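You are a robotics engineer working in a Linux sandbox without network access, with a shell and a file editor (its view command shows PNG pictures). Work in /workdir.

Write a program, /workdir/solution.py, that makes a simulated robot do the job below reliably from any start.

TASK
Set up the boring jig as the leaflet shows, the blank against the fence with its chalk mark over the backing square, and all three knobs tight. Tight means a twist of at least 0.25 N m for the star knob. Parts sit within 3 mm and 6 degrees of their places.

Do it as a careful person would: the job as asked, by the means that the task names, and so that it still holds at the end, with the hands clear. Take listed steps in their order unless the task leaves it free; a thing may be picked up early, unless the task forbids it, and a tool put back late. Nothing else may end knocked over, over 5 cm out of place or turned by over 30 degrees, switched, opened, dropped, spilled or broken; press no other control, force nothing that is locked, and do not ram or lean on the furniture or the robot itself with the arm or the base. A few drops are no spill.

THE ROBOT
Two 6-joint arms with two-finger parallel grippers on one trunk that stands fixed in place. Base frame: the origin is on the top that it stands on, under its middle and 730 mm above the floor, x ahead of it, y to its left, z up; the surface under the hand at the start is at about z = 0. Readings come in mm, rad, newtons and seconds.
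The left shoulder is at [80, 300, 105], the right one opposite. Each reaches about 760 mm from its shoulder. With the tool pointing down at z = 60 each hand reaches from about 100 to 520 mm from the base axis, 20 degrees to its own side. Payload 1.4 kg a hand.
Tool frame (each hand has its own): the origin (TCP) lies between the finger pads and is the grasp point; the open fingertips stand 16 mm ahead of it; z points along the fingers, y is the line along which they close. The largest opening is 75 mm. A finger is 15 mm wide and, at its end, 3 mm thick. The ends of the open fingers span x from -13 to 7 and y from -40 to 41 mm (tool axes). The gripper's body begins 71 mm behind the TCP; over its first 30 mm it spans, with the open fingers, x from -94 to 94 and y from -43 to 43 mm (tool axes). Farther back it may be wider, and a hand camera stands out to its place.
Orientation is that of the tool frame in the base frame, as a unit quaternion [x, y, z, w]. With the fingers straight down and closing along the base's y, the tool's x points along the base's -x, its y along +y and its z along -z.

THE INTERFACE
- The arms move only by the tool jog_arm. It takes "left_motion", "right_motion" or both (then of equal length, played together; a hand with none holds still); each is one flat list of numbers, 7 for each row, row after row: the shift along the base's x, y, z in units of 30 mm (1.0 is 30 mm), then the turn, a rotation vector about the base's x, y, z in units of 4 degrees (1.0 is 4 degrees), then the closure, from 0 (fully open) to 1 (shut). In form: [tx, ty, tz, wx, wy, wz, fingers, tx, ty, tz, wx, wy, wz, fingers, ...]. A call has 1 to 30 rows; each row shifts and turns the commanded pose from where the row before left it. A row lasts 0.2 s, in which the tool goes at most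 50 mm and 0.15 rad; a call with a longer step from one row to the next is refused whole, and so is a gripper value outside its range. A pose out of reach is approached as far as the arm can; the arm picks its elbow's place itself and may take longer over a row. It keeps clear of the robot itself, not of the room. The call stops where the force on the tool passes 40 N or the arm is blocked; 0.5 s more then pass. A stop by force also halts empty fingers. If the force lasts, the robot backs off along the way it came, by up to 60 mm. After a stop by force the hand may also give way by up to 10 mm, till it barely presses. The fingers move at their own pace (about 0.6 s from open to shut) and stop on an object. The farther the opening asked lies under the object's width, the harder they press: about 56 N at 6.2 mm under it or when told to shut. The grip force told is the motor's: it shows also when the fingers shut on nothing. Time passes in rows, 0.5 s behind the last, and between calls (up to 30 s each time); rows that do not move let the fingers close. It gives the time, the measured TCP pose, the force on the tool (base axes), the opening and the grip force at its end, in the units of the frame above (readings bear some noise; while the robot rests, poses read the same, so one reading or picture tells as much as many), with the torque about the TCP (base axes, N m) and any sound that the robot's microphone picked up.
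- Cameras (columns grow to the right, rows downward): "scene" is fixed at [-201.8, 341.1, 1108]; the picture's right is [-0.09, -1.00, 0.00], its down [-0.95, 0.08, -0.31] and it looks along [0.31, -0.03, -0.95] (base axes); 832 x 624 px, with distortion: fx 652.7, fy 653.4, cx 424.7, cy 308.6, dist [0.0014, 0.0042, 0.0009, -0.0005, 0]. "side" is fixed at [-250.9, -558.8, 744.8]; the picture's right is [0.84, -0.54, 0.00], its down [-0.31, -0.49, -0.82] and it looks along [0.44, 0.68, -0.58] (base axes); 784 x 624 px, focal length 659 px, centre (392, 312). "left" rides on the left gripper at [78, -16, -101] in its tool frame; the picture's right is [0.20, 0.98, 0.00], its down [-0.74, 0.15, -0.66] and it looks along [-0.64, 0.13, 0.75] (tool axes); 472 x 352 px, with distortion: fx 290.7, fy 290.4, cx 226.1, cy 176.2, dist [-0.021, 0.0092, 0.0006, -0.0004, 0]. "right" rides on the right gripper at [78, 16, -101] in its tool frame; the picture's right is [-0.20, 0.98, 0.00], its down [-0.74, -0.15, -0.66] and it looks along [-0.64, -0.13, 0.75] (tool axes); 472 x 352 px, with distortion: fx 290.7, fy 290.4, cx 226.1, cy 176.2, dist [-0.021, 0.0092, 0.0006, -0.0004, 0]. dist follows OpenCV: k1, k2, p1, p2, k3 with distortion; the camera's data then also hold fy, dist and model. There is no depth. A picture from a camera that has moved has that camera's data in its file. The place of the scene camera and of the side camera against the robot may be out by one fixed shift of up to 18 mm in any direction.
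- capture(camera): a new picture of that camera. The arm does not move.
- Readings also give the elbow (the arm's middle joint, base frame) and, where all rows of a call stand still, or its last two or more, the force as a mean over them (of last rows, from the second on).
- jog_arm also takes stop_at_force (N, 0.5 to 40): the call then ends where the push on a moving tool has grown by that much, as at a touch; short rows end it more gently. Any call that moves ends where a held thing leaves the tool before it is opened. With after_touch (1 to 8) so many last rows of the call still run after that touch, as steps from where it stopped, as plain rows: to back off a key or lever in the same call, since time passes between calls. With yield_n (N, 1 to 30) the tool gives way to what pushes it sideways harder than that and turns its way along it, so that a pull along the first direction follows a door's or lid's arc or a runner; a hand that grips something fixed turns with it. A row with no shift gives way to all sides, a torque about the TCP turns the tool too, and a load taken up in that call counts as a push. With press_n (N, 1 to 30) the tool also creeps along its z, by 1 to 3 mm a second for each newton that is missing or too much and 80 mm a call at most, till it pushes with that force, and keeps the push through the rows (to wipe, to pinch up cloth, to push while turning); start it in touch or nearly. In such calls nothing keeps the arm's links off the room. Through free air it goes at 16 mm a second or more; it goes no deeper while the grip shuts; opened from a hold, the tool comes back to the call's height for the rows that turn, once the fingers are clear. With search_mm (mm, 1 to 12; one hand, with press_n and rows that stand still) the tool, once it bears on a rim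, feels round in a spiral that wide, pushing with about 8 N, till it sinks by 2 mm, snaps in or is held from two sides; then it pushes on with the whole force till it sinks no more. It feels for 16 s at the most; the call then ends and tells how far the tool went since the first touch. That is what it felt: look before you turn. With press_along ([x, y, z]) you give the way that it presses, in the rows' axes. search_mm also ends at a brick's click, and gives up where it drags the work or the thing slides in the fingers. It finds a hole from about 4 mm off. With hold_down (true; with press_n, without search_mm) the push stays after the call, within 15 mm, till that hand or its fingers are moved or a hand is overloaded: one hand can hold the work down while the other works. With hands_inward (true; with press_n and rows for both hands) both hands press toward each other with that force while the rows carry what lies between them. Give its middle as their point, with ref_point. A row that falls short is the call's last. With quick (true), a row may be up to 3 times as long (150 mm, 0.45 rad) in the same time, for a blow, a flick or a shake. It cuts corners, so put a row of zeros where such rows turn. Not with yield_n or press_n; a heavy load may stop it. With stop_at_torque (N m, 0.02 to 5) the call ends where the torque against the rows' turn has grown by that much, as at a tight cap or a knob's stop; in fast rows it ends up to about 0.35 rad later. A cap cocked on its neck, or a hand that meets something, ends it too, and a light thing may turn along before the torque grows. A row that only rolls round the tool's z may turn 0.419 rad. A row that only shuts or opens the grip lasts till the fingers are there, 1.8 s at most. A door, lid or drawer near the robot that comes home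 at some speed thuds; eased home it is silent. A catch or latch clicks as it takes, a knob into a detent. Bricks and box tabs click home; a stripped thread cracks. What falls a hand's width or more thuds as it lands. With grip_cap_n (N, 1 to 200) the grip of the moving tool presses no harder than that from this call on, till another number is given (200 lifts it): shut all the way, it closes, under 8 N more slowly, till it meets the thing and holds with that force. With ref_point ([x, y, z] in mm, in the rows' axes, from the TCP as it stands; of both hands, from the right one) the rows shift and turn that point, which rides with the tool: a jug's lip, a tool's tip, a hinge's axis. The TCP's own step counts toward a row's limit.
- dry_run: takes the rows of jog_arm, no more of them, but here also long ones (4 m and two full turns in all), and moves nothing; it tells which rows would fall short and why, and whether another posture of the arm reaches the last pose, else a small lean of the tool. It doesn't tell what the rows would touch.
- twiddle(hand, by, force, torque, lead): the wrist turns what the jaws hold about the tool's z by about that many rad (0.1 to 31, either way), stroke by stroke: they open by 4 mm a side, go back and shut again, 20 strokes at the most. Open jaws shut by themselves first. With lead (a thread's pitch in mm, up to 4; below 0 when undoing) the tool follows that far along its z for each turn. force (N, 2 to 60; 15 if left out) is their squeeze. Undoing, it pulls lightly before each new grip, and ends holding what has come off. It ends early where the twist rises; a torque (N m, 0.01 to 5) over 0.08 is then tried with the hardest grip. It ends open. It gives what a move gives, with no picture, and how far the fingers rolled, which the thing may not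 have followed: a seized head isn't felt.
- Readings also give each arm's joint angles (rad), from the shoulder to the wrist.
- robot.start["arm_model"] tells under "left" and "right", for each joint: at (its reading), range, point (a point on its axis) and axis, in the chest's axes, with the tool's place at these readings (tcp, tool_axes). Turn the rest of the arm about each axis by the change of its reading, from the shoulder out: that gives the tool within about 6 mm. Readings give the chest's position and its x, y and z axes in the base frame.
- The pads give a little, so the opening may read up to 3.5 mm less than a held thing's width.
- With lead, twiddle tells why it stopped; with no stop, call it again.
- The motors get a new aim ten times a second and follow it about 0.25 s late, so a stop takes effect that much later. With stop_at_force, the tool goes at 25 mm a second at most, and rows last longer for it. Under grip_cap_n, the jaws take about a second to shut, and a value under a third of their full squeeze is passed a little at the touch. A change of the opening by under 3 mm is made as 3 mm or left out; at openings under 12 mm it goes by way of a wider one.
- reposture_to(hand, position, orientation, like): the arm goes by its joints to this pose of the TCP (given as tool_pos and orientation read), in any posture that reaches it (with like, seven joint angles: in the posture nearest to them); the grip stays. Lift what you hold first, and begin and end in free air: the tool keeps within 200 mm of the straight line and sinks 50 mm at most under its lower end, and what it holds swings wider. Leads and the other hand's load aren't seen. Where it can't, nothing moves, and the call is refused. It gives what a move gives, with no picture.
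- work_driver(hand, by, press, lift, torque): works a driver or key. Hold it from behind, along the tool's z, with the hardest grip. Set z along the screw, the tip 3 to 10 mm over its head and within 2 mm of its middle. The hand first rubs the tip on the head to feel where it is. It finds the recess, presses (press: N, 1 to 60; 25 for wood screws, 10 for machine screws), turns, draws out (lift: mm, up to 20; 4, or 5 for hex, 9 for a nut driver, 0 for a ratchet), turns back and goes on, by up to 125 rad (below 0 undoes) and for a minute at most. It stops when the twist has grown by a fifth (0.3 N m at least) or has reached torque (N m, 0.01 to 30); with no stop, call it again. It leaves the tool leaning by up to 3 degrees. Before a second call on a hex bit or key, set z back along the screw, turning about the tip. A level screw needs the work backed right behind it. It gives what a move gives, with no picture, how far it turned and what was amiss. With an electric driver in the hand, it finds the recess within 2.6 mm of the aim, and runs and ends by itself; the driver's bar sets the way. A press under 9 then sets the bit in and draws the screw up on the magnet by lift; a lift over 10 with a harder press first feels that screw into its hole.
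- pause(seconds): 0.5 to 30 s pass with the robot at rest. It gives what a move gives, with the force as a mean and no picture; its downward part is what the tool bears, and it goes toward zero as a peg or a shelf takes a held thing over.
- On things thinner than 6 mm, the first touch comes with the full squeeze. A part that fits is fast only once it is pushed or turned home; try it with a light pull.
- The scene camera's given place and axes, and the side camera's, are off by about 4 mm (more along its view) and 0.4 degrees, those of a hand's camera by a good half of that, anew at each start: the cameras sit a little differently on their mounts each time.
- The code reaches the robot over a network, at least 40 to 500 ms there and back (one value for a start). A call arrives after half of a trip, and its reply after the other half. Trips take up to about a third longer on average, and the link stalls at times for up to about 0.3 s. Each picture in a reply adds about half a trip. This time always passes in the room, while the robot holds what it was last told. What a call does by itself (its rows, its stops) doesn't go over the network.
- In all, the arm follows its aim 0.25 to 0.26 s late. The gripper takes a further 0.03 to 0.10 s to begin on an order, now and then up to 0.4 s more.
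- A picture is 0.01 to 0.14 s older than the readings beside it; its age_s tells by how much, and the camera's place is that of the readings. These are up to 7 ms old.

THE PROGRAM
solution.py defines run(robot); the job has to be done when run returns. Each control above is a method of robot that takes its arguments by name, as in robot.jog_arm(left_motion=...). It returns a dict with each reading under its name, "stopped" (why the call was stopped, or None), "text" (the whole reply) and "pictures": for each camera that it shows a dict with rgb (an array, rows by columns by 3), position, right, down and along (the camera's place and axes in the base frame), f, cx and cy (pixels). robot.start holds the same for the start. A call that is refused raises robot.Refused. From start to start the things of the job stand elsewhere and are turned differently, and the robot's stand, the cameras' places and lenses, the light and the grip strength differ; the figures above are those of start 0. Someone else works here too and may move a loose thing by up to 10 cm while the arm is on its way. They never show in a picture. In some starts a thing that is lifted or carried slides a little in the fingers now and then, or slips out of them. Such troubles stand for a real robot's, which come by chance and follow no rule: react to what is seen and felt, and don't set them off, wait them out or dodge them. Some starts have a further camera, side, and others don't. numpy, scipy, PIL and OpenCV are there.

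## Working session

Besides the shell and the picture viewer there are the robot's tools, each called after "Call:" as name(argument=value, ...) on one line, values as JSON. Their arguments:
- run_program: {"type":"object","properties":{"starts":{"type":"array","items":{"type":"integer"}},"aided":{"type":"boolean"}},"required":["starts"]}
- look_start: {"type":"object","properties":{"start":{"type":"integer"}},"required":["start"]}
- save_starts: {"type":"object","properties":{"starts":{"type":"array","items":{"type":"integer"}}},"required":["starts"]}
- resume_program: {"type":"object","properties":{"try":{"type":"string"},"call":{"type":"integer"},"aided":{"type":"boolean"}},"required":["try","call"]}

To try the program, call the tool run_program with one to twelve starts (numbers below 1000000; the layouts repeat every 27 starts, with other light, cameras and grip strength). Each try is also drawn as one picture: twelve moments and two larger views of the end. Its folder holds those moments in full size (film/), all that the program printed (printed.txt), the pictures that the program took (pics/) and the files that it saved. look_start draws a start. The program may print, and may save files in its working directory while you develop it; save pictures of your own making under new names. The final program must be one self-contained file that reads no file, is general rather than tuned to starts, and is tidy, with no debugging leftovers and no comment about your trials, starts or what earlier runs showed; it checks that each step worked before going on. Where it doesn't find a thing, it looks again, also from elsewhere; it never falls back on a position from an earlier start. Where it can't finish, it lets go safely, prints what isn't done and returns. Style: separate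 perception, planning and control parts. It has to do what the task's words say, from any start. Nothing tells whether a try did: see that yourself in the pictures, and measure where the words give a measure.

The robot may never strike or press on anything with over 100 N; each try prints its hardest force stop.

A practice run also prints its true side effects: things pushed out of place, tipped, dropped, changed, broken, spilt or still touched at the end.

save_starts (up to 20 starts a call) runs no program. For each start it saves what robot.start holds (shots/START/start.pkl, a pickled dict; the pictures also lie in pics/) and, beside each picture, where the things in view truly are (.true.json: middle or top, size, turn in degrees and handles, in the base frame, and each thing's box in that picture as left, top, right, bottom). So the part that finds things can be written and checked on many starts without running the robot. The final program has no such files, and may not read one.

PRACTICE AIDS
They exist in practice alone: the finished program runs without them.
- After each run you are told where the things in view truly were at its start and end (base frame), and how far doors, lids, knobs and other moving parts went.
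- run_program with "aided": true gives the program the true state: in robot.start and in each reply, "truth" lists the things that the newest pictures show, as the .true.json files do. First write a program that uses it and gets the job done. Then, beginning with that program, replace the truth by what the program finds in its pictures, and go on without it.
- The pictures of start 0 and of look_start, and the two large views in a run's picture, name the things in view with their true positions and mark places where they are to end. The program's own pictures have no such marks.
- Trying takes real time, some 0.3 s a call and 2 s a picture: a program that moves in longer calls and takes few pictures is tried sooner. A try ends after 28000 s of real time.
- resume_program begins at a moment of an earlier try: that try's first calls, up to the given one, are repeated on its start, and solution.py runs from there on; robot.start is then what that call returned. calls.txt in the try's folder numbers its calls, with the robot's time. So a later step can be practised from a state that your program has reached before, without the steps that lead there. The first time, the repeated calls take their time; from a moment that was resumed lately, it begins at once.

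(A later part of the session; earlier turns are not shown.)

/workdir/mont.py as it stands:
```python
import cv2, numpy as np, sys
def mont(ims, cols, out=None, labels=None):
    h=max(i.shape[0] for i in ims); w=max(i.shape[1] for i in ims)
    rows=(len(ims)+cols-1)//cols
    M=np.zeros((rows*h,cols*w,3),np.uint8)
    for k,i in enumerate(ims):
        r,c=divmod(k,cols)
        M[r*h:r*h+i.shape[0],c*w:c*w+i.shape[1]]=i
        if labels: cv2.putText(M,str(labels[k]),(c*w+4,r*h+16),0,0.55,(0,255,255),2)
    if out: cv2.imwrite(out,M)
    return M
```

```bash
cd /workdir; cat src/9_arm.py src/A_skills.py
```

```text
# ======================================================================================
# Control: one arm
# ======================================================================================

class Trouble(Exception):
    """A step did not work out; it may be tried again."""


class Arm:
    """Moves one arm by true tool poses and keeps its latest readings."""
    SHAKE = np.array([.6, .5, -.5, .5, .5, .5]) * DEG

    def __init__(self, robot, side):
        self.robot, self.side, self.sign = robot, side, SIDES[side]
        self.model = ArmModel(self.sign)
        self.slack, self.swing = 0., robot.start[side + "_joint angles"][0]
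        self.read(robot.start)
        self.aim = self.read_pose
        self.trim, self.lessons = np.zeros(6), 0
        self.asked_opening = FULL_OPENING
        self.load, self.held = None, None

    def read(self, reply):
        """Takes in a reply; the tool's position refines the joint angles, which come coarsely rounded."""
        q = np.delete(reply[self.side + "_joint angles"], 2)
        slopes = position_slopes(q, self.sign)
        miss = reply[self.side + "_tool_pos"] - link_frames(q, self.sign)[6][:3, 3]
        q = q + slopes.T @ np.linalg.solve(slopes @ slopes.T + 1e4 * np.eye(3), miss)
        self.read_pose = link_frames(q, self.sign)[6]
        play = self.model.SWING_PLAY
        self.slack, self.swing = np.clip(self.slack - (q[0] - self.swing), -play, play), q[0]
        self.joints = q + np.r_[self.slack, np.zeros(5)]
        self.opening = reply[self.side + "_opening"]
        self.force = np.array(reply[self.side + "_contact_force"])
        self.torque = np.array(reply[self.side + "_torque"])
        self.reply = reply  #DEV

    @property
    def tool(self):
        return self.model.tool(self.joints)

    @property
    def aim_joints(self):
        q = solve_joints(self.aim, self.sign)
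        return self.joints if q is None else q

    def joints_for(self, T):
        q = self.model.joints_for(T)
        if q is None:
            raise Trouble("a pose is out of reach")
        return q

    def rows(self, path, opening):
        """The motion argument that leads from the present aim through joint poses, and the aim that it ends at."""
        rows, aim = [], self.aim
        for q in path:
            T = link_frames(q, self.sign)[6]
            step, aim = difference(T, aim), T
            rows += [*step[3:] / 30, *step[:3] / (4 * DEG), 1 - opening / FULL_OPENING]
        return {self.side + "_motion": [float(value) for value in rows]}, aim

    def may_reach(self, above, q, opening):
        """Asks the robot whether its guard lets the arm come down to a pose."""
        over = np.r_[above[0], 0, 1.6, 1.45, np.pi / 2, above[5]]
        path = np.vstack([np.linspace(self.aim_joints, over, 5)[1:], np.linspace(over, above, 4)[1:],
                          np.linspace(above, q + (q - above) * 0.1, 3)[1:]])
        answer = self.robot.dry_run(**self.rows(path, opening)[0])
        log('    dry run', answer["text"][:90])  #DEV
        return f" {len(path)} (" not in answer["text"]

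    def play(self, path, **options):
        """Sends the arm through joint poses, one to a row; tells whether it ran to the end."""
        for first in range(0, len(path), 30):
            part, start = path[first:first + 30], self.aim_joints
            motion, self.aim = self.rows(part, self.asked_opening)
            reply = self.robot.jog_arm(**motion, **options)
            self.read(reply)
            if reply["stopped"] or distance(self.aim, self.read_pose) > 25:
                log('   stopped:', reply["stopped"], distance(self.aim, self.read_pose), self.force)  #DEV
                if reply["stopped"] and "measured one" in reply["stopped"]:
                    self.aim = self.read_pose
                else:  # the aim has stayed on the path, as far along it as the arm got
                    trail = np.vstack([np.linspace(a, b, 10) for a, b in zip([start, *part], part)])
                    q = min(trail, key=lambda q: np.linalg.norm(q - self.trim - self.joints))
                    self.aim = link_frames(q, self.sign)[6]
                return False
        return True

    def arrive(self, path):
        """Plays a path and ends it with a fading shake, so that friction and play leave the joints at their aims."""
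        done = self.play(path[:-1] + [path[-1] + self.SHAKE * (-1) ** k * (1 - k / 6) for k in range(7)])
        self.slack, self.joints = 0., np.r_[self.swing, self.joints[1:]]
        return done

    def travel(self, waypoints):
        """Moves through joint waypoints in free air."""
        path, start = [], self.aim_joints
        for q in waypoints:
            q = q + self.trim
            probes = [link_frames(start + (q - start) * k / 8, self.sign)[6] for k in range(9)]
            steps = np.array([difference(b, a) for a, b in zip(probes, probes[1:])])
            longest = max(np.linalg.norm(steps[:, 3:], axis=1).max() / 34,
                          np.linalg.norm(steps[:, :3], axis=1).max() / 0.115)
            path += list(np.linspace(start, q, int(8 * longest) + 2)[1:])
            start = q
        if not self.arrive(path):
            raise Trouble("the arm was stopped on its way")
        log('    travel', len(path), (self.aim - self.read_pose)[:3, 3])  #DEV
        self.lessons = 0
        self.learn(waypoints[-1])

    def learn(self, goal):
        """Trims the aims by what the joints are short of a goal in free air, more warily each time."""
        if distance(self.aim, self.read_pose) > 12:
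            log('   adrift', (self.aim - self.read_pose)[:3, 3], self.force)  #DEV
            self.aim, self.trim, self.lessons = self.read_pose, np.zeros(6), 0
        else:
            change = (goal - self.joints) * max(1 / (self.lessons + 1.6), 0.25)
            self.trim = np.clip(self.trim + np.clip(change, -0.6 * DEG, 0.6 * DEG), -1.5 * DEG, 1.5 * DEG)
            self.lessons += 1

    def aims(self, poses):
        return [self.joints_for(T) + self.trim for T in poses]

    def line(self, T, pace):
        """The joint aims along a straight line from where the tool is to T."""
        start = self.tool
        step = difference(T, start)
        count = int(max(np.linalg.norm(step[3:]) / pace, np.linalg.norm(step[:3]) / 0.1)) + 1
        return self.aims(nudged(start, step * k / count) for k in range(1, count + 1))

    def glide(self, T, pace=10., **options):
        """Moves the tool along a straight line; tells whether it ran to the end."""
        return self.play(self.line(T, pace), **options)

    def ease(self, T, pace=10.):
        return self.arrive(self.line(T, pace))

    def settle(self, T, tolerance=0.7, tries=3):
        """Brings the tool to T in free air."""
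        for _ in range(tries):
            self.ease(T)
            miss = (T - self.tool)[:3, 3]
            log('    settle', miss, np.degrees(self.trim))  #DEV
            self.learn(self.joints_for(T))
            if np.linalg.norm(miss * (1, 1, 0.5)) < tolerance:
                break

    def grip(self, opening, **options):
        if opening != self.asked_opening:
            self.asked_opening = float(np.clip(opening, 0, FULL_OPENING))
            self.play([self.aim_joints], **options)
# ======================================================================================
# Control: handling things
# ======================================================================================

# Where to try a part that does not go in at once, round by round: along and across the fingers' faces.
PECKS = (((0, 0), (0, 0), (.9, 0), (-.9, 0)), ((0, 0), (0, .9), (0, -.9), (1.7, 0), (-1.7, 0)),
         ((0, 0), (1, 1), (-1, -1), (1, -1), (-1, 1)), ((0, 0), (2.6, 0), (-2.6, 0), (0, 1.7), (0, -1.7)))


class Hands:
    """The robot's skills: going, looking, taking and putting."""

    def __init__(self, robot):
        self.robot = robot
        self.world = World()
        self.arms = [Arm(robot, side) for side in SIDES]
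        self.eyes = Eyes(robot, self.arms, self.world)
        self.planner = Planner(self.arms, self.world)
        for arm in self.arms:
            arm.model.mount = inverse(arm.read_pose) @ camera_pose(robot.start["pictures"][arm.side])

    # ---- going and looking

    def route(self, arm, goal):
        load = None if arm.load is None else apply(arm.held, arm.load.kind.points)
        return self.planner.route(arm, goal, max(arm.opening, arm.asked_opening), load)

    def go(self, arm, goal):
        """Travels to a joint pose; the other arm makes way if it has to."""
        path = self.route(arm, goal) if self.planner.apart(arm, goal) > 40 else None
        if path is None:
            self.park(self.planner.other(arm))
            path = self.route(arm, goal)
        if path is None or self.planner.apart(arm, goal) < 15:
            raise Trouble("there is no free way for the arm")
        arm.travel(path)

    def park(self, arm, choice=0):
        poses = self.planner.parking(arm)
        for goal in poses[choice:] + poses[:choice]:
            if np.abs(goal - arm.joints).max() < 0.05:
                return
            path = self.route(arm, goal)
            if path:
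                return arm.travel(path)

    def prepare(self, arm):
        """Calibrates an arm before its first work."""
        if arm.model.calibrated:
            return
        arm.grip(FULL_OPENING)
        shots = []
        for goal in self.planner.calibration_poses(arm):
            try:
                self.go(arm, goal)
                shots.append(self.eyes.shot(arm))
            except Trouble:
                continue
        if not shots or not self.eyes.calibrate(arm, shots):
            raise Trouble(f"the {arm.side} hand's camera did not find the base")

    def look_at(self, point, subject=None, skip=0):
        """A hand camera's view of a point, from the best of its viewpoints after so many; None if there is none."""
        def effort(arm):
            return np.linalg.norm(point[:2] - shoulder(arm.sign)[:2]) + (0 if arm.model.calibrated else 300)

        for arm in sorted(self.arms, key=effort):
            if effort(arm) < 700 and next(self.planner.viewpoints(arm, point, left_out=[subject]), None):
                self.prepare(arm)
                arm.grip(FULL_OPENING)
                for _, goal in itertools.islice(self.planner.viewpoints(arm, point, left_out=[subject]), skip, skip + 4):
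                    try:
                        self.go(arm, goal)
                        return self.eyes.hand_view(arm)
                    except Trouble:
                        continue
        return None

    def inspect(self, thing):
        """Looks closely at a loose thing and its neighbours."""
        view = self.look_at(thing.T[:3, 3], thing)
        if view:
            self.study(view, thing)

    def study(self, view, thing):
        sighting = self.eyes.examine(view, thing, 18) or self.eyes.examine(view, thing, 110)
        snap(view, 'inspect', [(thing.kind.shape, sighting.T if sighting else thing.T)])  #DEV
        if sighting is None:
            self.world.forget(thing)
            raise Trouble(f"the {thing.kind.name} is not where it was")
        thing.T = tidied(thing.kind, sighting.T)
        for other in self.world.things:
            if (other is not thing and other.seat is None and other.kind in STOCK
                    and min(solid.gap(apply(thing.T, thing.kind.points)).min() for solid in other.solids()) < 45):
                sighting = self.eyes.examine(view, other, 14)
                if sighting and sighting.share > 0.3 and sighting.support > 0.5:
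                    other.T = tidied(other.kind, sighting.T)

    # ---- taking

    def take(self, thing, plan):
        arm, kind, grasp = plan.arm, thing.kind, plan.grasp
        self.prepare(arm)
        arm.grip(FULL_OPENING)
        tool = thing.T @ grasp.T
        rise = UP * pick_rise(thing, tool)
        self.go(arm, arm.joints_for(shifted(tool, rise)))
        view = self.eyes.hand_view(arm)
        fit = self.eyes.refine(view, thing, belief((2, 2, 10) if kind is KNOB else (.3, .3, 10), (5, 5, .8)))
        snap(view, 'take', [(kind.shape, fit.T)])  #DEV
        if fit.support < 0.42:
            self.study(view, thing)
            raise Trouble(f"the {kind.name} is not under the hand")
        thing.T = nearest_alike(kind, fit.T, thing.T)
        tool = thing.T @ grasp.T
        arm.grip(plan.opening)
        arm.settle(shifted(tool, rise * 0.6), 1, 2)
        arm.ease(tool)
        miss = (tool - arm.tool)[:3, 3]
        log('    at grasp', miss, arm.force)  #DEV
        if 1.3 < np.linalg.norm(miss) < 5:
            arm.ease(shifted(tool, miss * 0.8))
            log('    at grasp', (tool - arm.tool)[:3, 3], arm.force)  #DEV
        if distance(arm.tool, tool) > 3.5:
            arm.glide(shifted(tool, rise))
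            raise Trouble(f"the fingers met something beside the {kind.name}")
        held = inverse(arm.tool) @ thing.T
        arm.grip(0)
        log('    gripped', arm.opening, grasp.width, arm.reply[arm.side + '_grip_force'])  #DEV
        if not -6 < arm.opening - grasp.width < 3:
            arm.grip(plan.opening)
            arm.glide(shifted(tool, rise))
            raise Trouble(f"the fingers did not close on the {kind.name}")
        self.world.forget(thing)
        arm.load, arm.held = thing, shifted(held, (0, inverse(grasp.T)[1, 3] - held[1, 3], 0))
        arm.glide(shifted(tool, rise))
        self.check_load(arm, grasp)

    @staticmethod
    def check_load(arm, grasp):
        if arm.opening < grasp.width - 7:
            name, arm.load = arm.load.kind.name, None
            raise Trouble(f"the {name} slipped out of the fingers")

    # ---- putting

    def goal(self, plan):
        """The tool pose that brings the held thing to its stop."""
        return self.world.base.T @ plan.stop @ inverse(plan.arm.held)

    def sight(self, plan, closely=True):
        """Looks at the base and, if closely, at how the thing lies in the fingers."""
        arm = plan.arm
        self.check_load(arm, plan.grasp)
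        kind, view = arm.load.kind, self.eyes.hand_view(arm)
        arm.load.T = arm.tool @ arm.held
        if not self.eyes.track_base(view, hidden_by=arm.load.solids()):
            raise Trouble(f"the place of the {kind.name} does not show clearly")
        if closely:
            fit = self.eyes.in_hand(view, arm)
            if fit.support > 0.3:
                arm.held = nearest_alike(kind, inverse(arm.tool) @ fit.T, arm.held)
        snap(view, 'sight', [(kind.shape, arm.tool @ arm.held), (BASE.shape, self.world.base.T)], self.world.fitted())  #DEV

    def gauge(self, plan):
        """Sets the held thing down just beside its place; the touch tells how far it is from the camera."""
        arm, goal = plan.arm, self.goal(plan)
        aside = goal[:3, 1] * np.copysign(4.5, -goal[:3, 1] @ self.world.base.T[:3, 1])
        arm.ease(shifted(goal, aside + UP * (plan.depth + 5)))
        for level in (-5, -10):
            arm.ease(shifted(goal, aside + UP * (plan.depth + level)), 4)
            rise = plan.depth - (arm.tool - goal)[2, 3]
            log('    gauge', rise, (arm.tool - goal)[:3, 3] - aside, arm.force)  #DEV
            if rise < -level - 2:
                ray = apply(arm.tool, arm.model.mount[:3, 3] - arm.held[:3, 3]) - arm.tool[:3, 3]
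                arm.held = inverse(arm.tool) @ shifted(arm.tool @ arm.held, ray * (rise - 0.2) / ray[2])
                break
        arm.glide(shifted(arm.tool, UP * 5))

    def enter(self, plan, offsets):
        """Pecks at one spot after another until the held thing sinks past its first touch; tells whether it did."""
        arm, depth = plan.arm, plan.depth
        for i, offset in enumerate(offsets):
            goal = self.goal(plan)
            aside = offset[0] * np.cross(goal[:3, 1], UP) + offset[1] * goal[:3, 1]
            arm.settle(shifted(goal, aside + UP * (depth + 3)), 0.6 if i else 1.5, 2)
            if not i:
                self.sight(plan, closely=False)
                goal = self.goal(plan)
                if np.abs(arm.tool - shifted(goal, aside))[:2, 3].max() > 0.5:
                    arm.settle(shifted(goal, aside + UP * (depth + 3)), 0.6, 2)
            arm.ease(shifted(goal, aside + UP * (depth - 5)), 4)
            log('    peck', offset, (arm.tool - goal)[:3, 3] - UP * depth, arm.force)  #DEV
            if depth - (arm.tool - goal)[2, 3] > min(2.5, 0.6 * depth):
                return True
            arm.glide(shifted(arm.tool, UP * 4))
        return False

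    def lower(self, plan):
        """Lowers a thing that has entered its place; tells whether it came near enough to its stop."""
        arm, goal = plan.arm, self.goal(plan)
        for _ in range(int(plan.depth / 8) + 3):
            before = (arm.tool - goal)[2, 3]
            if before < 0.6:
                break
            arm.ease(shifted(goal, UP * max(before - 9, -3)), 4)
            log('    lower', (arm.tool - goal)[:3, 3], arm.force)  #DEV
            if before - (arm.tool - goal)[2, 3] < 0.3:
                break
        return (arm.tool - goal)[2, 3] < plan.step.leeway

    def let_go(self, arm, width, seat):
        """Opens a little and rises clear of the thing, which is then at the seat."""
        thing, arm.load = arm.load, None
        thing.T, thing.seat = self.world.base.T @ seat, seat
        self.world.things.append(thing)
        arm.glide(shifted(arm.tool, UP * 0.5))
        arm.grip(width + 7)
        arm.glide(shifted(arm.tool, UP * pick_rise(thing, arm.tool)))
        arm.grip(FULL_OPENING)

    def put(self, plan):
        """Brings the held thing to its stop, screws it on if it is a knob for a stud, and lets go."""
        arm, step, kind = plan.arm, plan.step, plan.step.kind
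        seat = shifted(plan.stop, UP * (step.seat - plan.stop)[2, 3])
        self.go(arm, arm.joints_for(shifted(self.goal(plan), UP * (plan.depth + LOOK_RISE))))
        for offsets in PECKS:
            checkpoint(self, plan=plan)  #DEV
            self.sight(plan)
            if step.touch and kind.shape.radius < 60:
                self.gauge(plan)
            if (not step.touch or self.enter(plan, offsets)) and self.lower(plan):
                self.check_load(arm, plan.grasp)
                if kind is KNOB and step.touch:
                    screwing = Screwing(plan, self.goal(plan), self.world.base.T @ plan.stop, self.planner)
                    if screwing.start():
                        screwing.finish()
                        return self.let_go(arm, 46, seat @ pose(rot_z(screwing.angle)))
                else:
                    if kind is PIN and step.touch:  # pushed outward, the pins leave the blank the most room
                        arm.ease(shifted(self.goal(plan), self.world.base.T[:3, 0] * 2.5 * np.sign(seat[0, 3])))
                    return self.let_go(arm, plan.grasp.width, seat)
            arm.ease(shifted(arm.tool, UP * (plan.depth + LOOK_RISE - (arm.tool - self.goal(plan))[2, 3])))
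        raise Trouble(f"the {kind.name} does not go into its place")

    def push_home(self, thing, seat):
        """Pushes a thing on the base toward the fence until it is at the seat; gives the arm that did it."""
        length = (seat - thing.seat)[1, 3]
        choice = self.planner.shove(thing, length)
        if choice is None:
            raise Trouble(f"the fingers have no room to push the {thing.kind.name}")
        (arm, start), toward = choice, self.world.base.T[:3, 1]
        self.go(arm, arm.joints_for(shifted(start, UP * 45)))
        before = self.world.base.T
        self.eyes.track_base(self.eyes.hand_view(arm))
        start = self.world.base.T @ inverse(before) @ start
        arm.grip(0)
        arm.settle(shifted(start, UP * 22), 1, 2)
        arm.ease(start, 6)
        log('    behind', (arm.tool - start)[:3, 3], arm.force)  #DEV
        if distance(arm.tool, start) < 4:
            arm.glide(shifted(start, toward * (5 + length + 6)), 2.5)
            log('    pushed', (arm.tool - start)[:3, 3] @ toward - 5 - length, arm.force)  #DEV
            arm.glide(shifted(arm.tool, -toward * 7))
            thing.seat = shifted(thing.seat, (0, length, 0))
        arm.glide(shifted(arm.tool, UP * 45))
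        arm.grip(FULL_OPENING)
        return arm

    def misfit(self, arm, thing):
        """How far a fitted thing is seen to be off its seat, as a step; None if it does not show there."""
        view = self.eyes.hand_view(arm)
        self.eyes.track_base(view)
        tight = self.eyes.refine(view, thing, belief((.3, .3, 3), (2, 2, .3)))
        fit = self.eyes.refine(view, thing, belief((3, 3, 10), (5, 5, 3)))
        snap(view, 'check', [(thing.kind.shape, tight.T), (thing.kind.shape, fit.T)])  #DEV
        return difference(tight.T, thing.T) if tight.support > 0.4 else None


class Screwing:
    """Turns a held knob down its stud stroke by stroke; angles count from the pose in which it was set on."""
    LOBE = 60 * DEG
    TIGHT = 0.6  # N m as read; the wrist's own friction makes up about 0.15 of it

    def __init__(self, plan, tool, knob, planner):
        self.arm, self.grasp, self.tool, self.centre = plan.arm, plan.grasp, tool, knob[:3, 3]
        self.low, self.high = planner.turning_range(self.arm, tool, self.centre, 56)
        self.angle = self.turned = 0.
        log('    range', np.degrees([self.low, self.high]))  #DEV

    def pose_at(self, angle, turned, lift=0.):
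        sunk = min(turned / (2 * np.pi) * THREAD_PITCH, THREAD_LENGTH)
        return shifted(swung(self.tool, self.centre, angle), UP * (lift - sunk))

    def swing(self, angle, holding, lift=0., **options):
        """Turns the hand to an angle; tells whether it got there."""
        shares = np.linspace(0, 1, int(abs(angle - self.angle) / 0.135) + 2)[1:]
        poses = [self.pose_at(self.angle + (angle - self.angle) * share,
                              self.turned + holding * (self.angle - angle) * share, lift) for share in shares]
        done = self.arm.play(self.arm.aims(poses), **options)
        if not done:
            angle += turn_of(self.arm.tool[:3, :3] @ poses[-1][:3, :3].T)[2]
            angle += 2 * np.pi * (angle < self.low - 0.2)
        self.turned += holding * (self.angle - angle)
        self.angle = angle
        log('    swing', done, np.degrees(angle), self.turned / 2 / np.pi, (self.arm.tool - self.tool)[:3, 3], self.arm.torque[2], self.arm.opening)  #DEV
        return done

    def start(self):
        """Makes the first turn; tells whether the thread has taken, so that a light pull does not lift the knob."""
        if self.low > -100 * DEG:
            self.swing(self.high, False, -2)
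        self.swing(max(self.low, self.angle - np.pi), True, -2, stop_at_torque=0.35)
        before = self.arm.tool[2, 3]
        self.swing(self.angle, True, 7)
        taken = self.arm.tool[2, 3] - before < 3.5
        self.swing(self.angle if taken else 0., taken, 0 if taken else 9)
        return taken

    def regrip(self):
        lobes = (self.high - self.angle + 0.02) // self.LOBE
        if lobes < 1:
            raise Trouble("the wrist has no room to turn the star knob")
        self.arm.grip(56)
        self.swing(self.angle + lobes * self.LOBE, False)
        self.arm.grip(0)
        Hands.check_load(self.arm, self.grasp)

    def finish(self):
        """Runs the knob down and tightens it."""
        snug, twists = False, [0.]
        while self.turned < 2 * np.pi * (THREAD_LENGTH / THREAD_PITCH + 3):
            if self.angle - self.low < 9 * DEG:
                self.regrip()
            if snug:
                self.swing(self.angle - 7 * DEG, True)
                twists.append(self.arm.torque[2])
                if twists[-1] > self.TIGHT and twists[-2] > 0.7 * self.TIGHT:
                    return self.swing(self.angle + 4 * DEG, True)
                snug = len(twists) < 6 or max(twists[-3:]) > 0.3
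            else:
                snug, twists = not self.swing(self.low, True, -0.5, stop_at_torque=0.3), [0.]
        raise Trouble("the star knob does not get tight")
```

```bash
cd /workdir; cat src/0_head.py src/B_job.py dev_tail.py build.py ed.py m.py t_v.py t_z2.py
```

```text
"""Sets up the boring jig as its leaflet shows.

Lengths are in mm and poses are 4 x 4 matrices in the robot's base frame. The file has five parts:
geometry, models (of the robot and of the things), perception, planning and control.
"""
import copy
import itertools
from dataclasses import dataclass, field

import cv2
import numpy as np
from scipy.optimize import least_squares
from scipy.spatial import ConvexHull
from scipy.spatial.transform import Rotation
# ======================================================================================
# Control: the job
# ======================================================================================

class Job:
    """Works through the leaflet."""

    def __init__(self, robot):
        self.hands = Hands(robot)
        self.world, self.eyes, self.planner = self.hands.world, self.hands.eyes, self.hands.planner
        self.steps = leaflet_steps()
        self.done = 0

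    def survey(self):
        """Finds the base, the leaflet and all parts, and calibrates the nearer arm."""
        eyes, world = self.eyes, self.world
        views = []
        for camera in eyes.fixed_cameras:
            view = eyes.fixed_view(camera, self.hands.robot.start["pictures"][camera])
            seen = eyes.base_in(view, world.base and world.base.T)
            if seen is not None:
                if world.base is None:
                    world.set_base(levelled(seen, BASE_HEIGHT))
                eyes.register(camera, view, seen)
                views.append(view)
        eyes.find_leaflet(views)
        for view in views:
            eyes.scan(view, eyes.missing())
        arm = min(self.hands.arms, key=lambda arm: np.linalg.norm(shoulder(arm.sign) - world.base.T[:3, 3] - (0, 60, 0)))
        self.hands.prepare(arm)
        for view, _, _ in itertools.islice(self.outlooks(), len(views)):
            eyes.scan(view, STOCK)
        self.search([kind for kind in STOCK if kind is not HOLDER])
        log('survey', [(t.kind.name[-5:], *t.T[:3, 3].astype(int).tolist(), round(float(t.merit), 2)) for t in world.things], [k.name for k in eyes.missing()])  #DEV

    def outlooks(self):
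        """Views in which to seek, as (view, middle, radius): of the fixed cameras first, then of the hands."""
        base = self.world.base.T[:3, 3]
        for choice in (0, 6):
            for arm in self.hands.arms:
                if abs(shoulder(arm.sign)[1] - base[1]) < 520:
                    self.hands.park(arm, choice)
            for camera in self.eyes.corrections:
                yield self.eyes.fixed_view(camera), None, (310, 480)
        for x, y in ((-190, 0), (-190, -170), (-190, 170), (0, 260), (190, 260), (160, 0), (0, 0), (0, -280),
                     (160, -280), (-190, -340), (-190, 340), (0, 420)):
            view = self.hands.look_at(base + (x, y, -BASE_HEIGHT))
            if view:
                yield view, base + (x, y, 0), 150

    def search(self, kinds):
        """Looks from one place after another until none of the kinds is missing."""
        def lacking():
            return [kind for kind in self.eyes.missing() if kind in kinds]

        for view, middle, radius in self.outlooks() if lacking() else ():
            self.eyes.scan(view, self.eyes.missing(), middle, radius)
            self.eyes.scan(view, lacking(), middle, radius, thorough=True)
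            snap(view, 'search', [(t.kind.shape, t.T) for t in self.world.things])  #DEV
            log('  search', [kind.name for kind in lacking()])  #DEV
            if not lacking():
                return

    def fit(self, step):
        hands = self.hands
        if not self.world.loose(step.kind):
            self.search([step.kind])
        if not self.world.loose(step.kind):
            raise Trouble(f"no {step.kind.name} is to be seen")
        thing = max(self.world.loose(step.kind), key=lambda thing: thing.T[2, 2] + thing.merit / 10)
        for _ in range(3):
            hands.inspect(thing)
            plan = self.planner.next_move(thing, step)
            if plan is None:
                raise Trouble(f"no grasp reaches the {step.kind.name}")
            log(' plan', plan.arm.side, plan.grasp.pitch, plan.cost, plan.opening, plan.step is step, plan.depth)  #DEV
            hands.take(thing, plan)
            hands.put(plan)
            if plan.step is step:
                hands.misfit(plan.arm, thing)
                if step.kind is BLANK:
                    hands.misfit(hands.push_home(thing, step.seat), thing)
                return
            thing.seat = None

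    def work(self):
        if self.world.base is None:
            self.survey()
        while self.done < len(self.steps):
            if self.done in SKIP:  #DEV
                self.done += 1  #DEV
                continue  #DEV
            checkpoint(self.hands, done=self.done)  #DEV
            log('STEP', self.steps[self.done].name)  #DEV
            for attempt in range(4):
                try:
                    self.fit(self.steps[self.done])
                    break
                except Trouble as trouble:
                    log('TROUBLE', trouble)  #DEV
                    if attempt == 3 or any(arm.load for arm in self.hands.arms):
                        raise
            self.done += 1


def run(robot):
    Job(robot).work()
import pickle, io, time, base64, zlib, os
np.set_printoptions(linewidth=200, suppress=True, precision=2)
_LOG = []; _REC = []; SKIP = ()
def log(*a):
    if not _LOG: _LOG.append(open('log.txt', 'w'))
    print('%d/%.0f' % (_REC[0].n, _REC[0].t) if _REC else '', *[round(float(x), 2) if isinstance(x, (float, np.floating)) else x for x in a], file=_LOG[0], flush=True)
def show(T): return np.r_[T[:3, 3], np.degrees(turn_of(T[:3, :3]))]
def keep(name, *data):
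    if _REC: pickle.dump(data, open(name + '.pkl', 'wb'))
def overlay(view, things, zoom=1.5, others=()):
    im = cv2.resize(view.rgb[..., ::-1], None, fx=zoom, fy=zoom, interpolation=cv2.INTER_CUBIC)
    for c in cv2.findContours(view.hidden.astype(np.uint8), cv2.RETR_LIST, cv2.CHAIN_APPROX_SIMPLE)[0]:
        cv2.polylines(im, [(c * zoom).astype(np.int32)], True, (255, 128, 0), 1)
    for k, (shape, T) in enumerate(things):
        uv = visible_edges(view, shape, T, others)[1]
        for p in uv: cv2.circle(im, tuple(np.round(((p + .5) * zoom - .5) * 16).astype(int).tolist()), 10, ((0, 255, 0), (0, 0, 255))[k % 2], -1, cv2.LINE_AA, 4)
    return im
def snap(view, name, things, others=()):
    if _REC:
        cv2.imwrite('o_%04d_%s.jpg' % (_REC[0].n, name), overlay(view, things, 1.5, others))
        pickle.dump((view.T, view.focal, view.centre, view.lens, view.bench_colour, cv2.imencode('.png', view.rgb)[1], cv2.imencode('.png', view.hidden)[1], [T for _, T in things]), open('v_%04d_%s.pkl' % (_REC[0].n, name), 'wb'))
class Rec:
    def __init__(s, robot, n=0): s._r = robot; s.n = n; s.t = 0; s.start = robot.start; s.Refused = robot.Refused; _REC[:] = [s]
    def __getattr__(s, k):
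        f = getattr(s._r, k)
        def g(**a):
            r = f(**a); s.n += 1; s.t = r.get('time', s.t); return r
        return g
class _P(pickle.Pickler):
    def persistent_id(s, o):
        if isinstance(o, Rec): return 'robot'
        if isinstance(o, Kind): return 'kind ' + o.name
        if isinstance(o, type) and globals().get(o.__name__) is o and o.__module__ == Kind.__module__: return 'class ' + o.__name__
class _U(pickle.Unpickler):
    def persistent_load(s, i):
        if i == 'robot': return _REC[0] if _REC else None
        if i[:5] == 'class': return globals()[i[6:]]
        return next(k for k in list(globals().values()) if isinstance(k, Kind) and k.name == i[5:])
_DONE = [0]
def checkpoint(hands, **extra):
    if not _REC: return
    _DONE[0] = extra.setdefault('done', _DONE[0])
    for a in hands.arms: a.reply = {k: v for k, v in a.reply.items() if k != 'pictures'}
    with open('state_%04d.pkl' % _REC[0].n, 'wb') as f: _P(f).dump(dict(hands=hands, n=_REC[0].n, **extra))
def restore(robot, blob):
    Rec(robot); d = _U(io.BytesIO(zlib.decompress(base64.b64decode(blob)))).load(); _REC[0].n = d['n']
    job = Job.__new__(Job); h = job.hands = d['hands']; job.world, job.eyes, job.planner = h.world, h.eyes, h.planner
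    job.steps = leaflet_steps(); job.done = _DONE[0] = d['done']
    return job, d
_run = run
def run(robot):
    try:
        if 'STATE' in globals():
            job, d = restore(robot, STATE)
            return experiment(job, d) if 'experiment' in globals() else job.work()
        _run(Rec(robot))
    except SystemExit: log('exit')
    except Exception:
        import traceback; log(traceback.format_exc()); print(traceback.format_exc()[-300:])
import glob,sys,re,base64,zlib
final='final' in sys.argv
parts=[f for f in sorted(glob.glob('/workdir/src/*.py'))]
text='\n\n'.join(open(f).read().rstrip('\n')+'\n' for f in parts)
dev=text+'\n\n'+open('/workdir/dev_tail.py').read()
open('/workdir/sol.py','w').write(dev)
extra=[a for a in sys.argv[1:] if a.endswith('.py')]
if final: out=''.join(l for l in text.splitlines(True) if not l.rstrip().endswith('#DEV'))
else:
    out=dev+''.join('\n\n'+open(f).read() for f in extra)
    for a in sys.argv[1:]:
        if a.endswith('.pkl'): out+='\nSTATE=%r\n'%base64.b64encode(zlib.compress(open(a,'rb').read()))
        elif '=' in a: out+='\n'+a+'\n'
compile(out,'solution.py','exec')
if 'offline' not in sys.argv: open('/workdir/solution.py','w').write(out)
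print(len(out.splitlines()),'lines')
def sub(path, old, new, count=1):
    path='/workdir/src/'+path+'.py'; s=open(path).read(); assert old in s, (path, old[:60]); open(path,'w').write(s.replace(old,new,count))
def between(path, a, b, new):
    path='/workdir/src/'+path+'.py'; s=open(path).read(); i=s.index(a); j=s.index(b,i) if b else len(s); open(path,'w').write(s[:i]+new+s[j:])
import sys,glob,cv2
from mont import mont
# m.py cols scale run:call ...
cols=int(sys.argv[1]); sc=float(sys.argv[2]); ims=[];lab=[]
for a in sys.argv[3:]:
    r,c=a.split(':')
    for k in c.split(','):
        for f in sorted(glob.glob('runs/%s/o_%04d_*.jpg'%(r,int(k))))[:1]:
            im=cv2.imread(f); s=sc*708/im.shape[1]; ims.append(cv2.resize(im,(int(708*sc),int(528*sc)),interpolation=cv2.INTER_AREA)); lab.append(r[4:]+' '+f.split('/o_')[1][:-4])
mont(ims,cols,'v/a.png',lab)
from sol import *
import pickle, glob
def loadv(f):
    T, focal, centre, lens, bc, png, hid, Ts = pickle.load(open(f,'rb'))
    v = View(dict(rgb=cv2.imdecode(png,1), f=focal[0], fy=focal[1], cx=centre[0], cy=centre[1], dist=lens), T)
    v.hidden = cv2.imdecode(hid,0); v.bench_colour = bc
    return v, Ts
def state(f):
    import sol
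    return sol._U(open(f,'rb')).load()
from t_v import *
import glob,sys
from mont import mont
# t_z2.py Z w h run:call[:du:dv] ...  -> zoomed crops round the first thing
Z=int(sys.argv[1]); w=int(sys.argv[2]); h=int(sys.argv[3]); ims=[]
for a in sys.argv[4:]:
    r,c,*o=a.split(':'); v,Ts=loadv(glob.glob('runs/%s/v_%04d*'%(r,int(c)))[0])
    uv=v.pixels(Ts[0][None,:3,3])[0]+([float(x) for x in o] or 0)
    x0,y0=int(np.clip(uv[0]-w/2,0,472-w)),int(np.clip(uv[1]-h/2,0,352-h))
    im=cv2.resize(v.rgb[y0:y0+h,x0:x0+w,::-1],None,fx=Z,fy=Z,interpolation=cv2.INTER_CUBIC)
    ims.append((np.sqrt(im/255)*255).astype(np.uint8))
cv2.imwrite('v/a.png',np.vstack([np.hstack(ims[i:i+2]) for i in range(0,len(ims),2)]))
```

```bash
cd /workdir; ls runs | tail -12; for s in 24 12 3 1; do echo == $s; sed -n '/STEP left washer/,$p' runs/021_start$s/log.txt | grep -v 'travel\|settle' | cut -c1-170 | head -32; done
```

```text
017_start5
018_start12
019_start12
020_start12
021_start1
021_start11
021_start12
021_start24
021_start25
021_start3
021_start8
021_start9
== 24
73/182 STEP left washer
75/187   examine washer [0.73 0.74 0.38 0.59 0.52 0.44] [ 0.34 -0.17  3.69  0.02  0.02  0.  ]
75/187   examine knob board [0.13 0.11 0.46 0.15 0.18 0.51] [-25.07   7.84  -0.69   0.03  -0.   -81.02]
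75/187   examine washer [0.69 0.76 0.35 0.51 0.54 0.36] [-0.74 -0.16  1.84  0.01 -0.   -0.  ]
75/187  plan left 0 1.49 39 True 7.0
78/197   refine washer 0.68 72 [-1.97  1.42  0.98 -0.07 -0.05  0.41]
82/206     at grasp [ 0.    0.18 -1.67] [-0.9 -2.5 -0.6]
83/208     at grasp [-0.46 -1.02 -0.19] [1.4 2.1 0.5]
84/209     gripped 0.0 24 43.4
86/212 TROUBLE the fingers did not close on the washer
89/216   examine washer [0.71 0.72 0.38 0.54 0.52 0.4 ] [ 0.34 -0.59 -0.97  0.03  0.    0.  ]
89/216   examine knob board [0.36 0.23 0.61 0.34 0.23 0.56] [-4.05  3.19  0.32  0.02  0.05 -1.25]
89/216   examine washer [0.63 0.7  0.35 0.32 0.32 0.39] [ 0.9  -0.15 -1.46 -0.01 -0.   -0.  ]
89/216  plan left 0 1.48 39 True 7.0
91/220   refine washer 0.67 72 [-0.    0.36  0.78 -0.01 -0.05 -0.87]
94/226     at grasp [0.13 0.07 0.54] [1.5 0.6 0.4]
95/228     gripped 0.0 24 43.3
97/230 TROUBLE the fingers did not close on the washer
100/235   examine washer [0.74 0.75 0.38 0.5  0.49 0.4 ] [-0.98 -0.8  -0.83  0.02  0.05  0.  ]
100/235   examine knob board [0.8  0.5  0.62 0.23 0.16 0.57] [-5.12  3.34  3.61 -0.01 -0.03  0.35]
100/235   examine washer [0.51 0.5  0.39] [ 2.43 -1.31 -4.53  0.    0.    0.  ]
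100/235  plan left 0 1.46 39 True 7.0
102/239   refine washer 0.68 72 [ 0.76 -0.15  1.12 -0.05 -0.06  1.57]
106/247     at grasp [ 1.12 -0.26  1.41] [1.3 2.2 0.7]
107/249     at grasp [-0.6  -0.11 -1.77] [-1.6 -1.7  0.4]
108/251     gripped 0.0 24 43.2
110/253 TROUBLE the fingers did not close on the washer
113/257   examine washer [0.6  0.59 0.39] [ 1.46 -0.46 -4.12  0.04  0.05  0.  ]
113/257   examine knob board [0.81 0.51 0.61 0.23 0.16 0.56] [ 0.15 -0.23  0.29  0.01  0.01 -0.12]
113/257   examine washer [0.51 0.53 0.37] [ 0.3  -0.26  0.3  -0.    0.    0.  ]
113/257  plan left 0 1.55 39 True 7.0
115/262   refine washer 0.55 72 [-1.48  0.58  2.24 -0.1  -0.17 -1.34]
== 12
84/209 STEP left washer
86/216   examine washer [0.25 0.39 0.25] [ 2.31  3.06 -5.58  0.01 -0.02 -0.  ]
86/216   examine washer [0.23 0.44 0.2  0.25 0.39 0.25] [-49.84   2.57  -3.99   0.03  -0.     0.  ]
86/216 TROUBLE the washer is not where it was
88/219   examine washer [0.26 0.45 0.22] [ 2.4   2.58 -5.31  0.02 -0.02 -0.  ]
88/219   examine washer [0.26 0.45 0.22 0.24 0.24 0.38] [ 2.4   2.58 -5.31  0.02 -0.02 -0.  ]
88/219 TROUBLE the washer is not where it was
90/224   search ['washer']
91/224   search []
93/231   examine washer [0.18 0.31 0.22] [ 3.78  3.75 -8.04 -0.   -0.01 -0.  ]
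93/231   examine washer [0.24 0.41 0.23 0.18 0.31 0.22] [-49.18   2.92  -4.53   0.02  -0.01  -0.  ]
93/231 TROUBLE the washer is not where it was
95/234   examine washer [0.24 0.38 0.24] [ 3.58  3.48 -5.87  0.01 -0.01 -0.  ]
95/234   examine washer [0.24 0.23 0.4  0.24 0.38 0.24] [57.23  3.91 -9.03 -0.01  0.01 -0.  ]
95/234 TROUBLE the washer is not where it was
95/234 Traceback (most recent call last):
  File "solution.py", line 2271, in run
    _run(Rec(robot))
    ~~~~^^^^^^^^^^^^
  File "solution.py", line 2213, in run
    Job(robot).work()
    ~~~~~~~~~~~~~~~^^
  File "solution.py", line 2203, in work
    self.fit(self.steps[self.done])
    ~~~~~~~~^^^^^^^^^^^^^^^^^^^^^^^
  File "solution.py", line 2178, in fit
    hands.inspect(thing)
    ~~~~~~~~~~~~~^^^^^^^
  File "solution.py", line 1844, in inspect
    self.study(view, thing)
    ~~~~~~~~~~^^^^^^^^^^^^^
  File "solution.py", line 1851, in study
== 3
75/174 STEP left washer
77/178   examine washer [0.81 0.72 0.44 0.66 0.53 0.48] [ 1.3  -1.22  2.96  0.02  0.02  0.  ]
77/178   examine knob board [0.18 0.19 0.46 0.11 0.14 0.31] [-22.99 -11.48  -5.08   0.01  -0.03 -86.48]
77/178   examine pin holder [0.92 0.72 0.49] [-0.52  0.37 -0.86 -0.    0.07 -0.06]
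77/178   examine star knob [0.11 0.16 0.32 0.05 0.12 0.18] [ -12.49    4.12    0.02 -170.15  -41.49    0.69]
77/178   examine washer [0.89 0.76 0.45 0.69 0.58 0.46] [ 0.34 -1.49  1.16  0.01  0.01  0.  ]
77/178  plan left 0 1.55 39 True 7.0
80/189   refine washer 0.18 72 [-2.52  1.69 -0.02 -0.01  0.   -0.75]
80/189   examine washer [0.7  0.65 0.42 0.53 0.47 0.44] [-4.    3.51  0.07 -0.05 -0.04  0.  ]
80/189   examine knob board [0.58 0.4  0.56 0.19 0.15 0.5 ] [-4.91  3.54  0.48 -0.06  0.09 -0.66]
80/189   examine pin holder [0.26 0.21 0.47] [ 4.42 -0.29 -0.17  0.02 -0.08  0.1 ]
80/189   examine star knob [0.78 0.54 0.55 0.43 0.32 0.52] [ 1.66 -1.83 -4.35  0.14 -0.67  1.45]
80/189   examine washer [0.92 0.68 0.52 0.84 0.55 0.59] [-4.21  2.85  1.28 -0.03 -0.04 -0.  ]
80/189 TROUBLE the washer is not under the hand
82/194   examine washer [0.9  0.72 0.48 0.67 0.53 0.49] [-0.07 -2.13 -0.43  0.03 -0.02  0.  ]
82/194   examine knob board [0.6  0.39 0.58 0.33 0.23 0.54] [-7.5  -1.34  1.95 -0.02 -0.03 -0.74]
82/194   examine pin holder [0.15 0.11 0.55] [ 6.96  0.49  0.49 -0.   -0.07  6.1 ]
82/194   examine star knob [0.79 0.55 0.55 0.49 0.38 0.51] [ 0.13  1.07  0.38  0.46 -0.26 -0.53]
82/194   examine washer [0.84 0.62 0.52 0.56 0.4  0.53] [ 1.81 -1.8  -1.99  0.02  0.02  0.  ]
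82/194  plan left 0 1.52 39 True 7.0
84/200   refine washer 0.62 72 [ 0.04  2.09  0.58 -0.1  -0.05  0.98]
87/206     at grasp [0.38 0.4  1.49] [1.4 2.5 0.6]
88/208     at grasp [-0.02 -0.48 -0.86] [1.3 2.8 0.3]
89/208     gripped 0.0 24 43.1
91/211 TROUBLE the fingers did not close on the washer
94/214   examine washer [0.93 0.73 0.49 0.71 0.56 0.48] [ 0.66 -2.26 -0.66  0.1   0.05  0.  ]
94/214   examine knob board [0.82 0.5  0.63 0.31 0.22 0.55] [ 1.17 -0.5  -3.43 -0.    0.1  -0.63]
94/214   examine pin holder [0.16 0.11 0.56] [ 6.88  0.26  0.41 -0.   -0.07  5.75]
94/214   examine star knob [0.86 0.6  0.56 0.5  0.38 0.51] [ 1.17 -0.35 -0.69  0.04  0.33 -0.03]
94/214   examine washer [0.37 0.28 0.5 ] [ 11.64   1.04 -11.77   0.     0.01   0.  ]
94/214  plan left 0 1.53 39 True 7.0
96/220   refine washer 0.65 72 [-0.11  2.01  0.29 -0.12 -0.07  0.85]
== 1
90/207 STEP left washer
92/210   examine washer [0.79 0.71 0.43 0.54 0.52 0.4 ] [-2.35  1.46  2.18 -0.01 -0.02 -0.  ]
92/210   examine knob board [0.44 0.33 0.51 0.2  0.16 0.49] [-4.89  4.28  2.36  0.04 -0.03 -0.39]
92/210   examine washer [0.32 0.8  0.16 0.23 0.68 0.13] [-0.74  1.81  0.35  0.    0.01  0.  ]
92/210  plan left 0 1.05 39 True 7.0
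94/217   refine washer 0.65 72 [ 2.49  1.66  1.34 -0.21  0.07  0.38]
97/223     at grasp [-0.76  0.56 -0.32] [ 0.1 -1.   0.7]
98/224     gripped 0.0 24 41.7
100/226 TROUBLE the fingers did not close on the washer
103/232   examine washer [0.47 0.66 0.27 0.32 0.51 0.24] [-2.64 -0.63 -0.64  0.2  -0.07  0.  ]
103/232   examine knob board [0.31 0.31 0.38 0.13 0.12 0.42] [ 15.29 -15.4   -2.97   0.07  -0.03  89.82]
103/232   examine washer [0.06 0.16 0.14 0.04 0.13 0.13] [ 4.97  6.97 -0.07 -0.    0.   -0.  ]
103/232  plan left 0 1.05 39 True 7.0
105/238   refine washer 0.58 72 [ 3.08  0.93  0.82 -0.2   0.1   3.68]
108/243     at grasp [-0.19  0.57 -0.52] [0.7 0.5 0. ]
109/244     gripped 0.0 24 40.6
111/246 TROUBLE the fingers did not close on the washer
114/252   examine washer [0.38 0.61 0.24 0.14 0.32 0.17] [-3.23 -1.1  -0.27  0.21 -0.09  0.  ]
114/252   examine washer [0.38 0.61 0.24 0.14 0.32 0.17] [-3.23 -1.1  -0.27  0.21 -0.09  0.  ]
114/252 TROUBLE the washer is not where it was
116/255   examine washer [0.53 0.63 0.32 0.33 0.47 0.27] [-2.13  1.94  3.52 -0.01 -0.02 -0.  ]
116/255   examine knob board [0.71 0.49 0.55 0.11 0.08 0.5 ] [-4.97  4.28  2.84  0.04  0.07 -0.26]
116/255  plan left 0 1.06 39 True 7.0
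118/258   refine washer 0.61 72 [-0.82  0.13  1.01 -0.06 -0.06 -0.3 ]
122/266     at grasp [ 0.43  0.   -0.36] [ 1.3 -0.6  0.6]
123/267     gripped 0.0 24 40.7
125/269 TROUBLE the fingers did not close on the washer
125/269 Traceback (most recent call last):
  File "solution.py", line 2271, in run
    _run(Rec(robot))
    ~~~~^^^^^^^^^^^^
  File "solution.py", line 2213, in run
```

```bash
cd /workdir; ls runs/021_start24 runs/021_start12 | head -100 | tr '\n' ' '; python3 m.py 3 0.8 021_start24:75,78,91 021_start12:86 021_start3:77,84 021_start1:92,94,105
```

```text
runs/021_start12: calibration_left.pkl calls.txt film film.png log.txt o_0024_inspect.jpg o_0027_take.jpg o_0036_sight.jpg o_0041_sight.jpg o_0058_check.jpg o_0060_inspect.jpg o_0063_take.jpg o_0070_sight.jpg o_0072_sight.jpg o_0084_check.jpg o_0086_inspect.jpg o_0088_inspect.jpg o_0090_search.jpg o_0091_search.jpg o_0093_inspect.jpg o_0095_inspect.jpg pics printed.txt solution.py state_0022.pkl state_0035.pkl state_0058.pkl state_0069.pkl state_0084.pkl v_0024_inspect.pkl v_0027_take.pkl v_0036_sight.pkl v_0041_sight.pkl v_0058_check.pkl v_0060_inspect.pkl v_0063_take.pkl v_0070_sight.pkl v_0072_sight.pkl v_0084_check.pkl v_0086_inspect.pkl v_0088_inspect.pkl v_0090_search.pkl v_0091_search.pkl v_0093_inspect.pkl v_0095_inspect.pkl  runs/021_start24: calibration_left.pkl calls.txt film film.png log.txt o_0023_inspect.jpg o_0026_take.jpg o_0034_sight.jpg o_0039_sight.jpg o_0047_check.jpg o_0049_inspect.jpg o_0051_take.jpg o_0058_sight.jpg o_0061_sight.jpg o_0073_check.jpg o_0075_inspect.jpg o_0078_take.jpg o_0089_inspect.jpg o_0091_take.jpg o_0100_inspect.jpg o_0102_take.jpg o_0113_inspect.jpg o_0115_take.jpg pics printed.txt solution.py state_0021.pkl state_0033.pkl state_0047.pkl state_0057.pkl state_0073.pkl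 v_0023_inspect.pkl v_0026_take.pkl v_0034_sight.pkl v_0039_sight.pkl v_0047_check.pkl v_0049_inspect.pkl v_0051_take.pkl v_0058_sight.pkl v_0061_sight.pkl v_0073_check.pkl v_0075_inspect.pkl v_0078_take.pkl v_0089_inspect.pkl v_0091_take.pkl v_0100_inspect.pkl v_0102_take.pkl v_0113_inspect.pkl v_0115_take.pkl 
```

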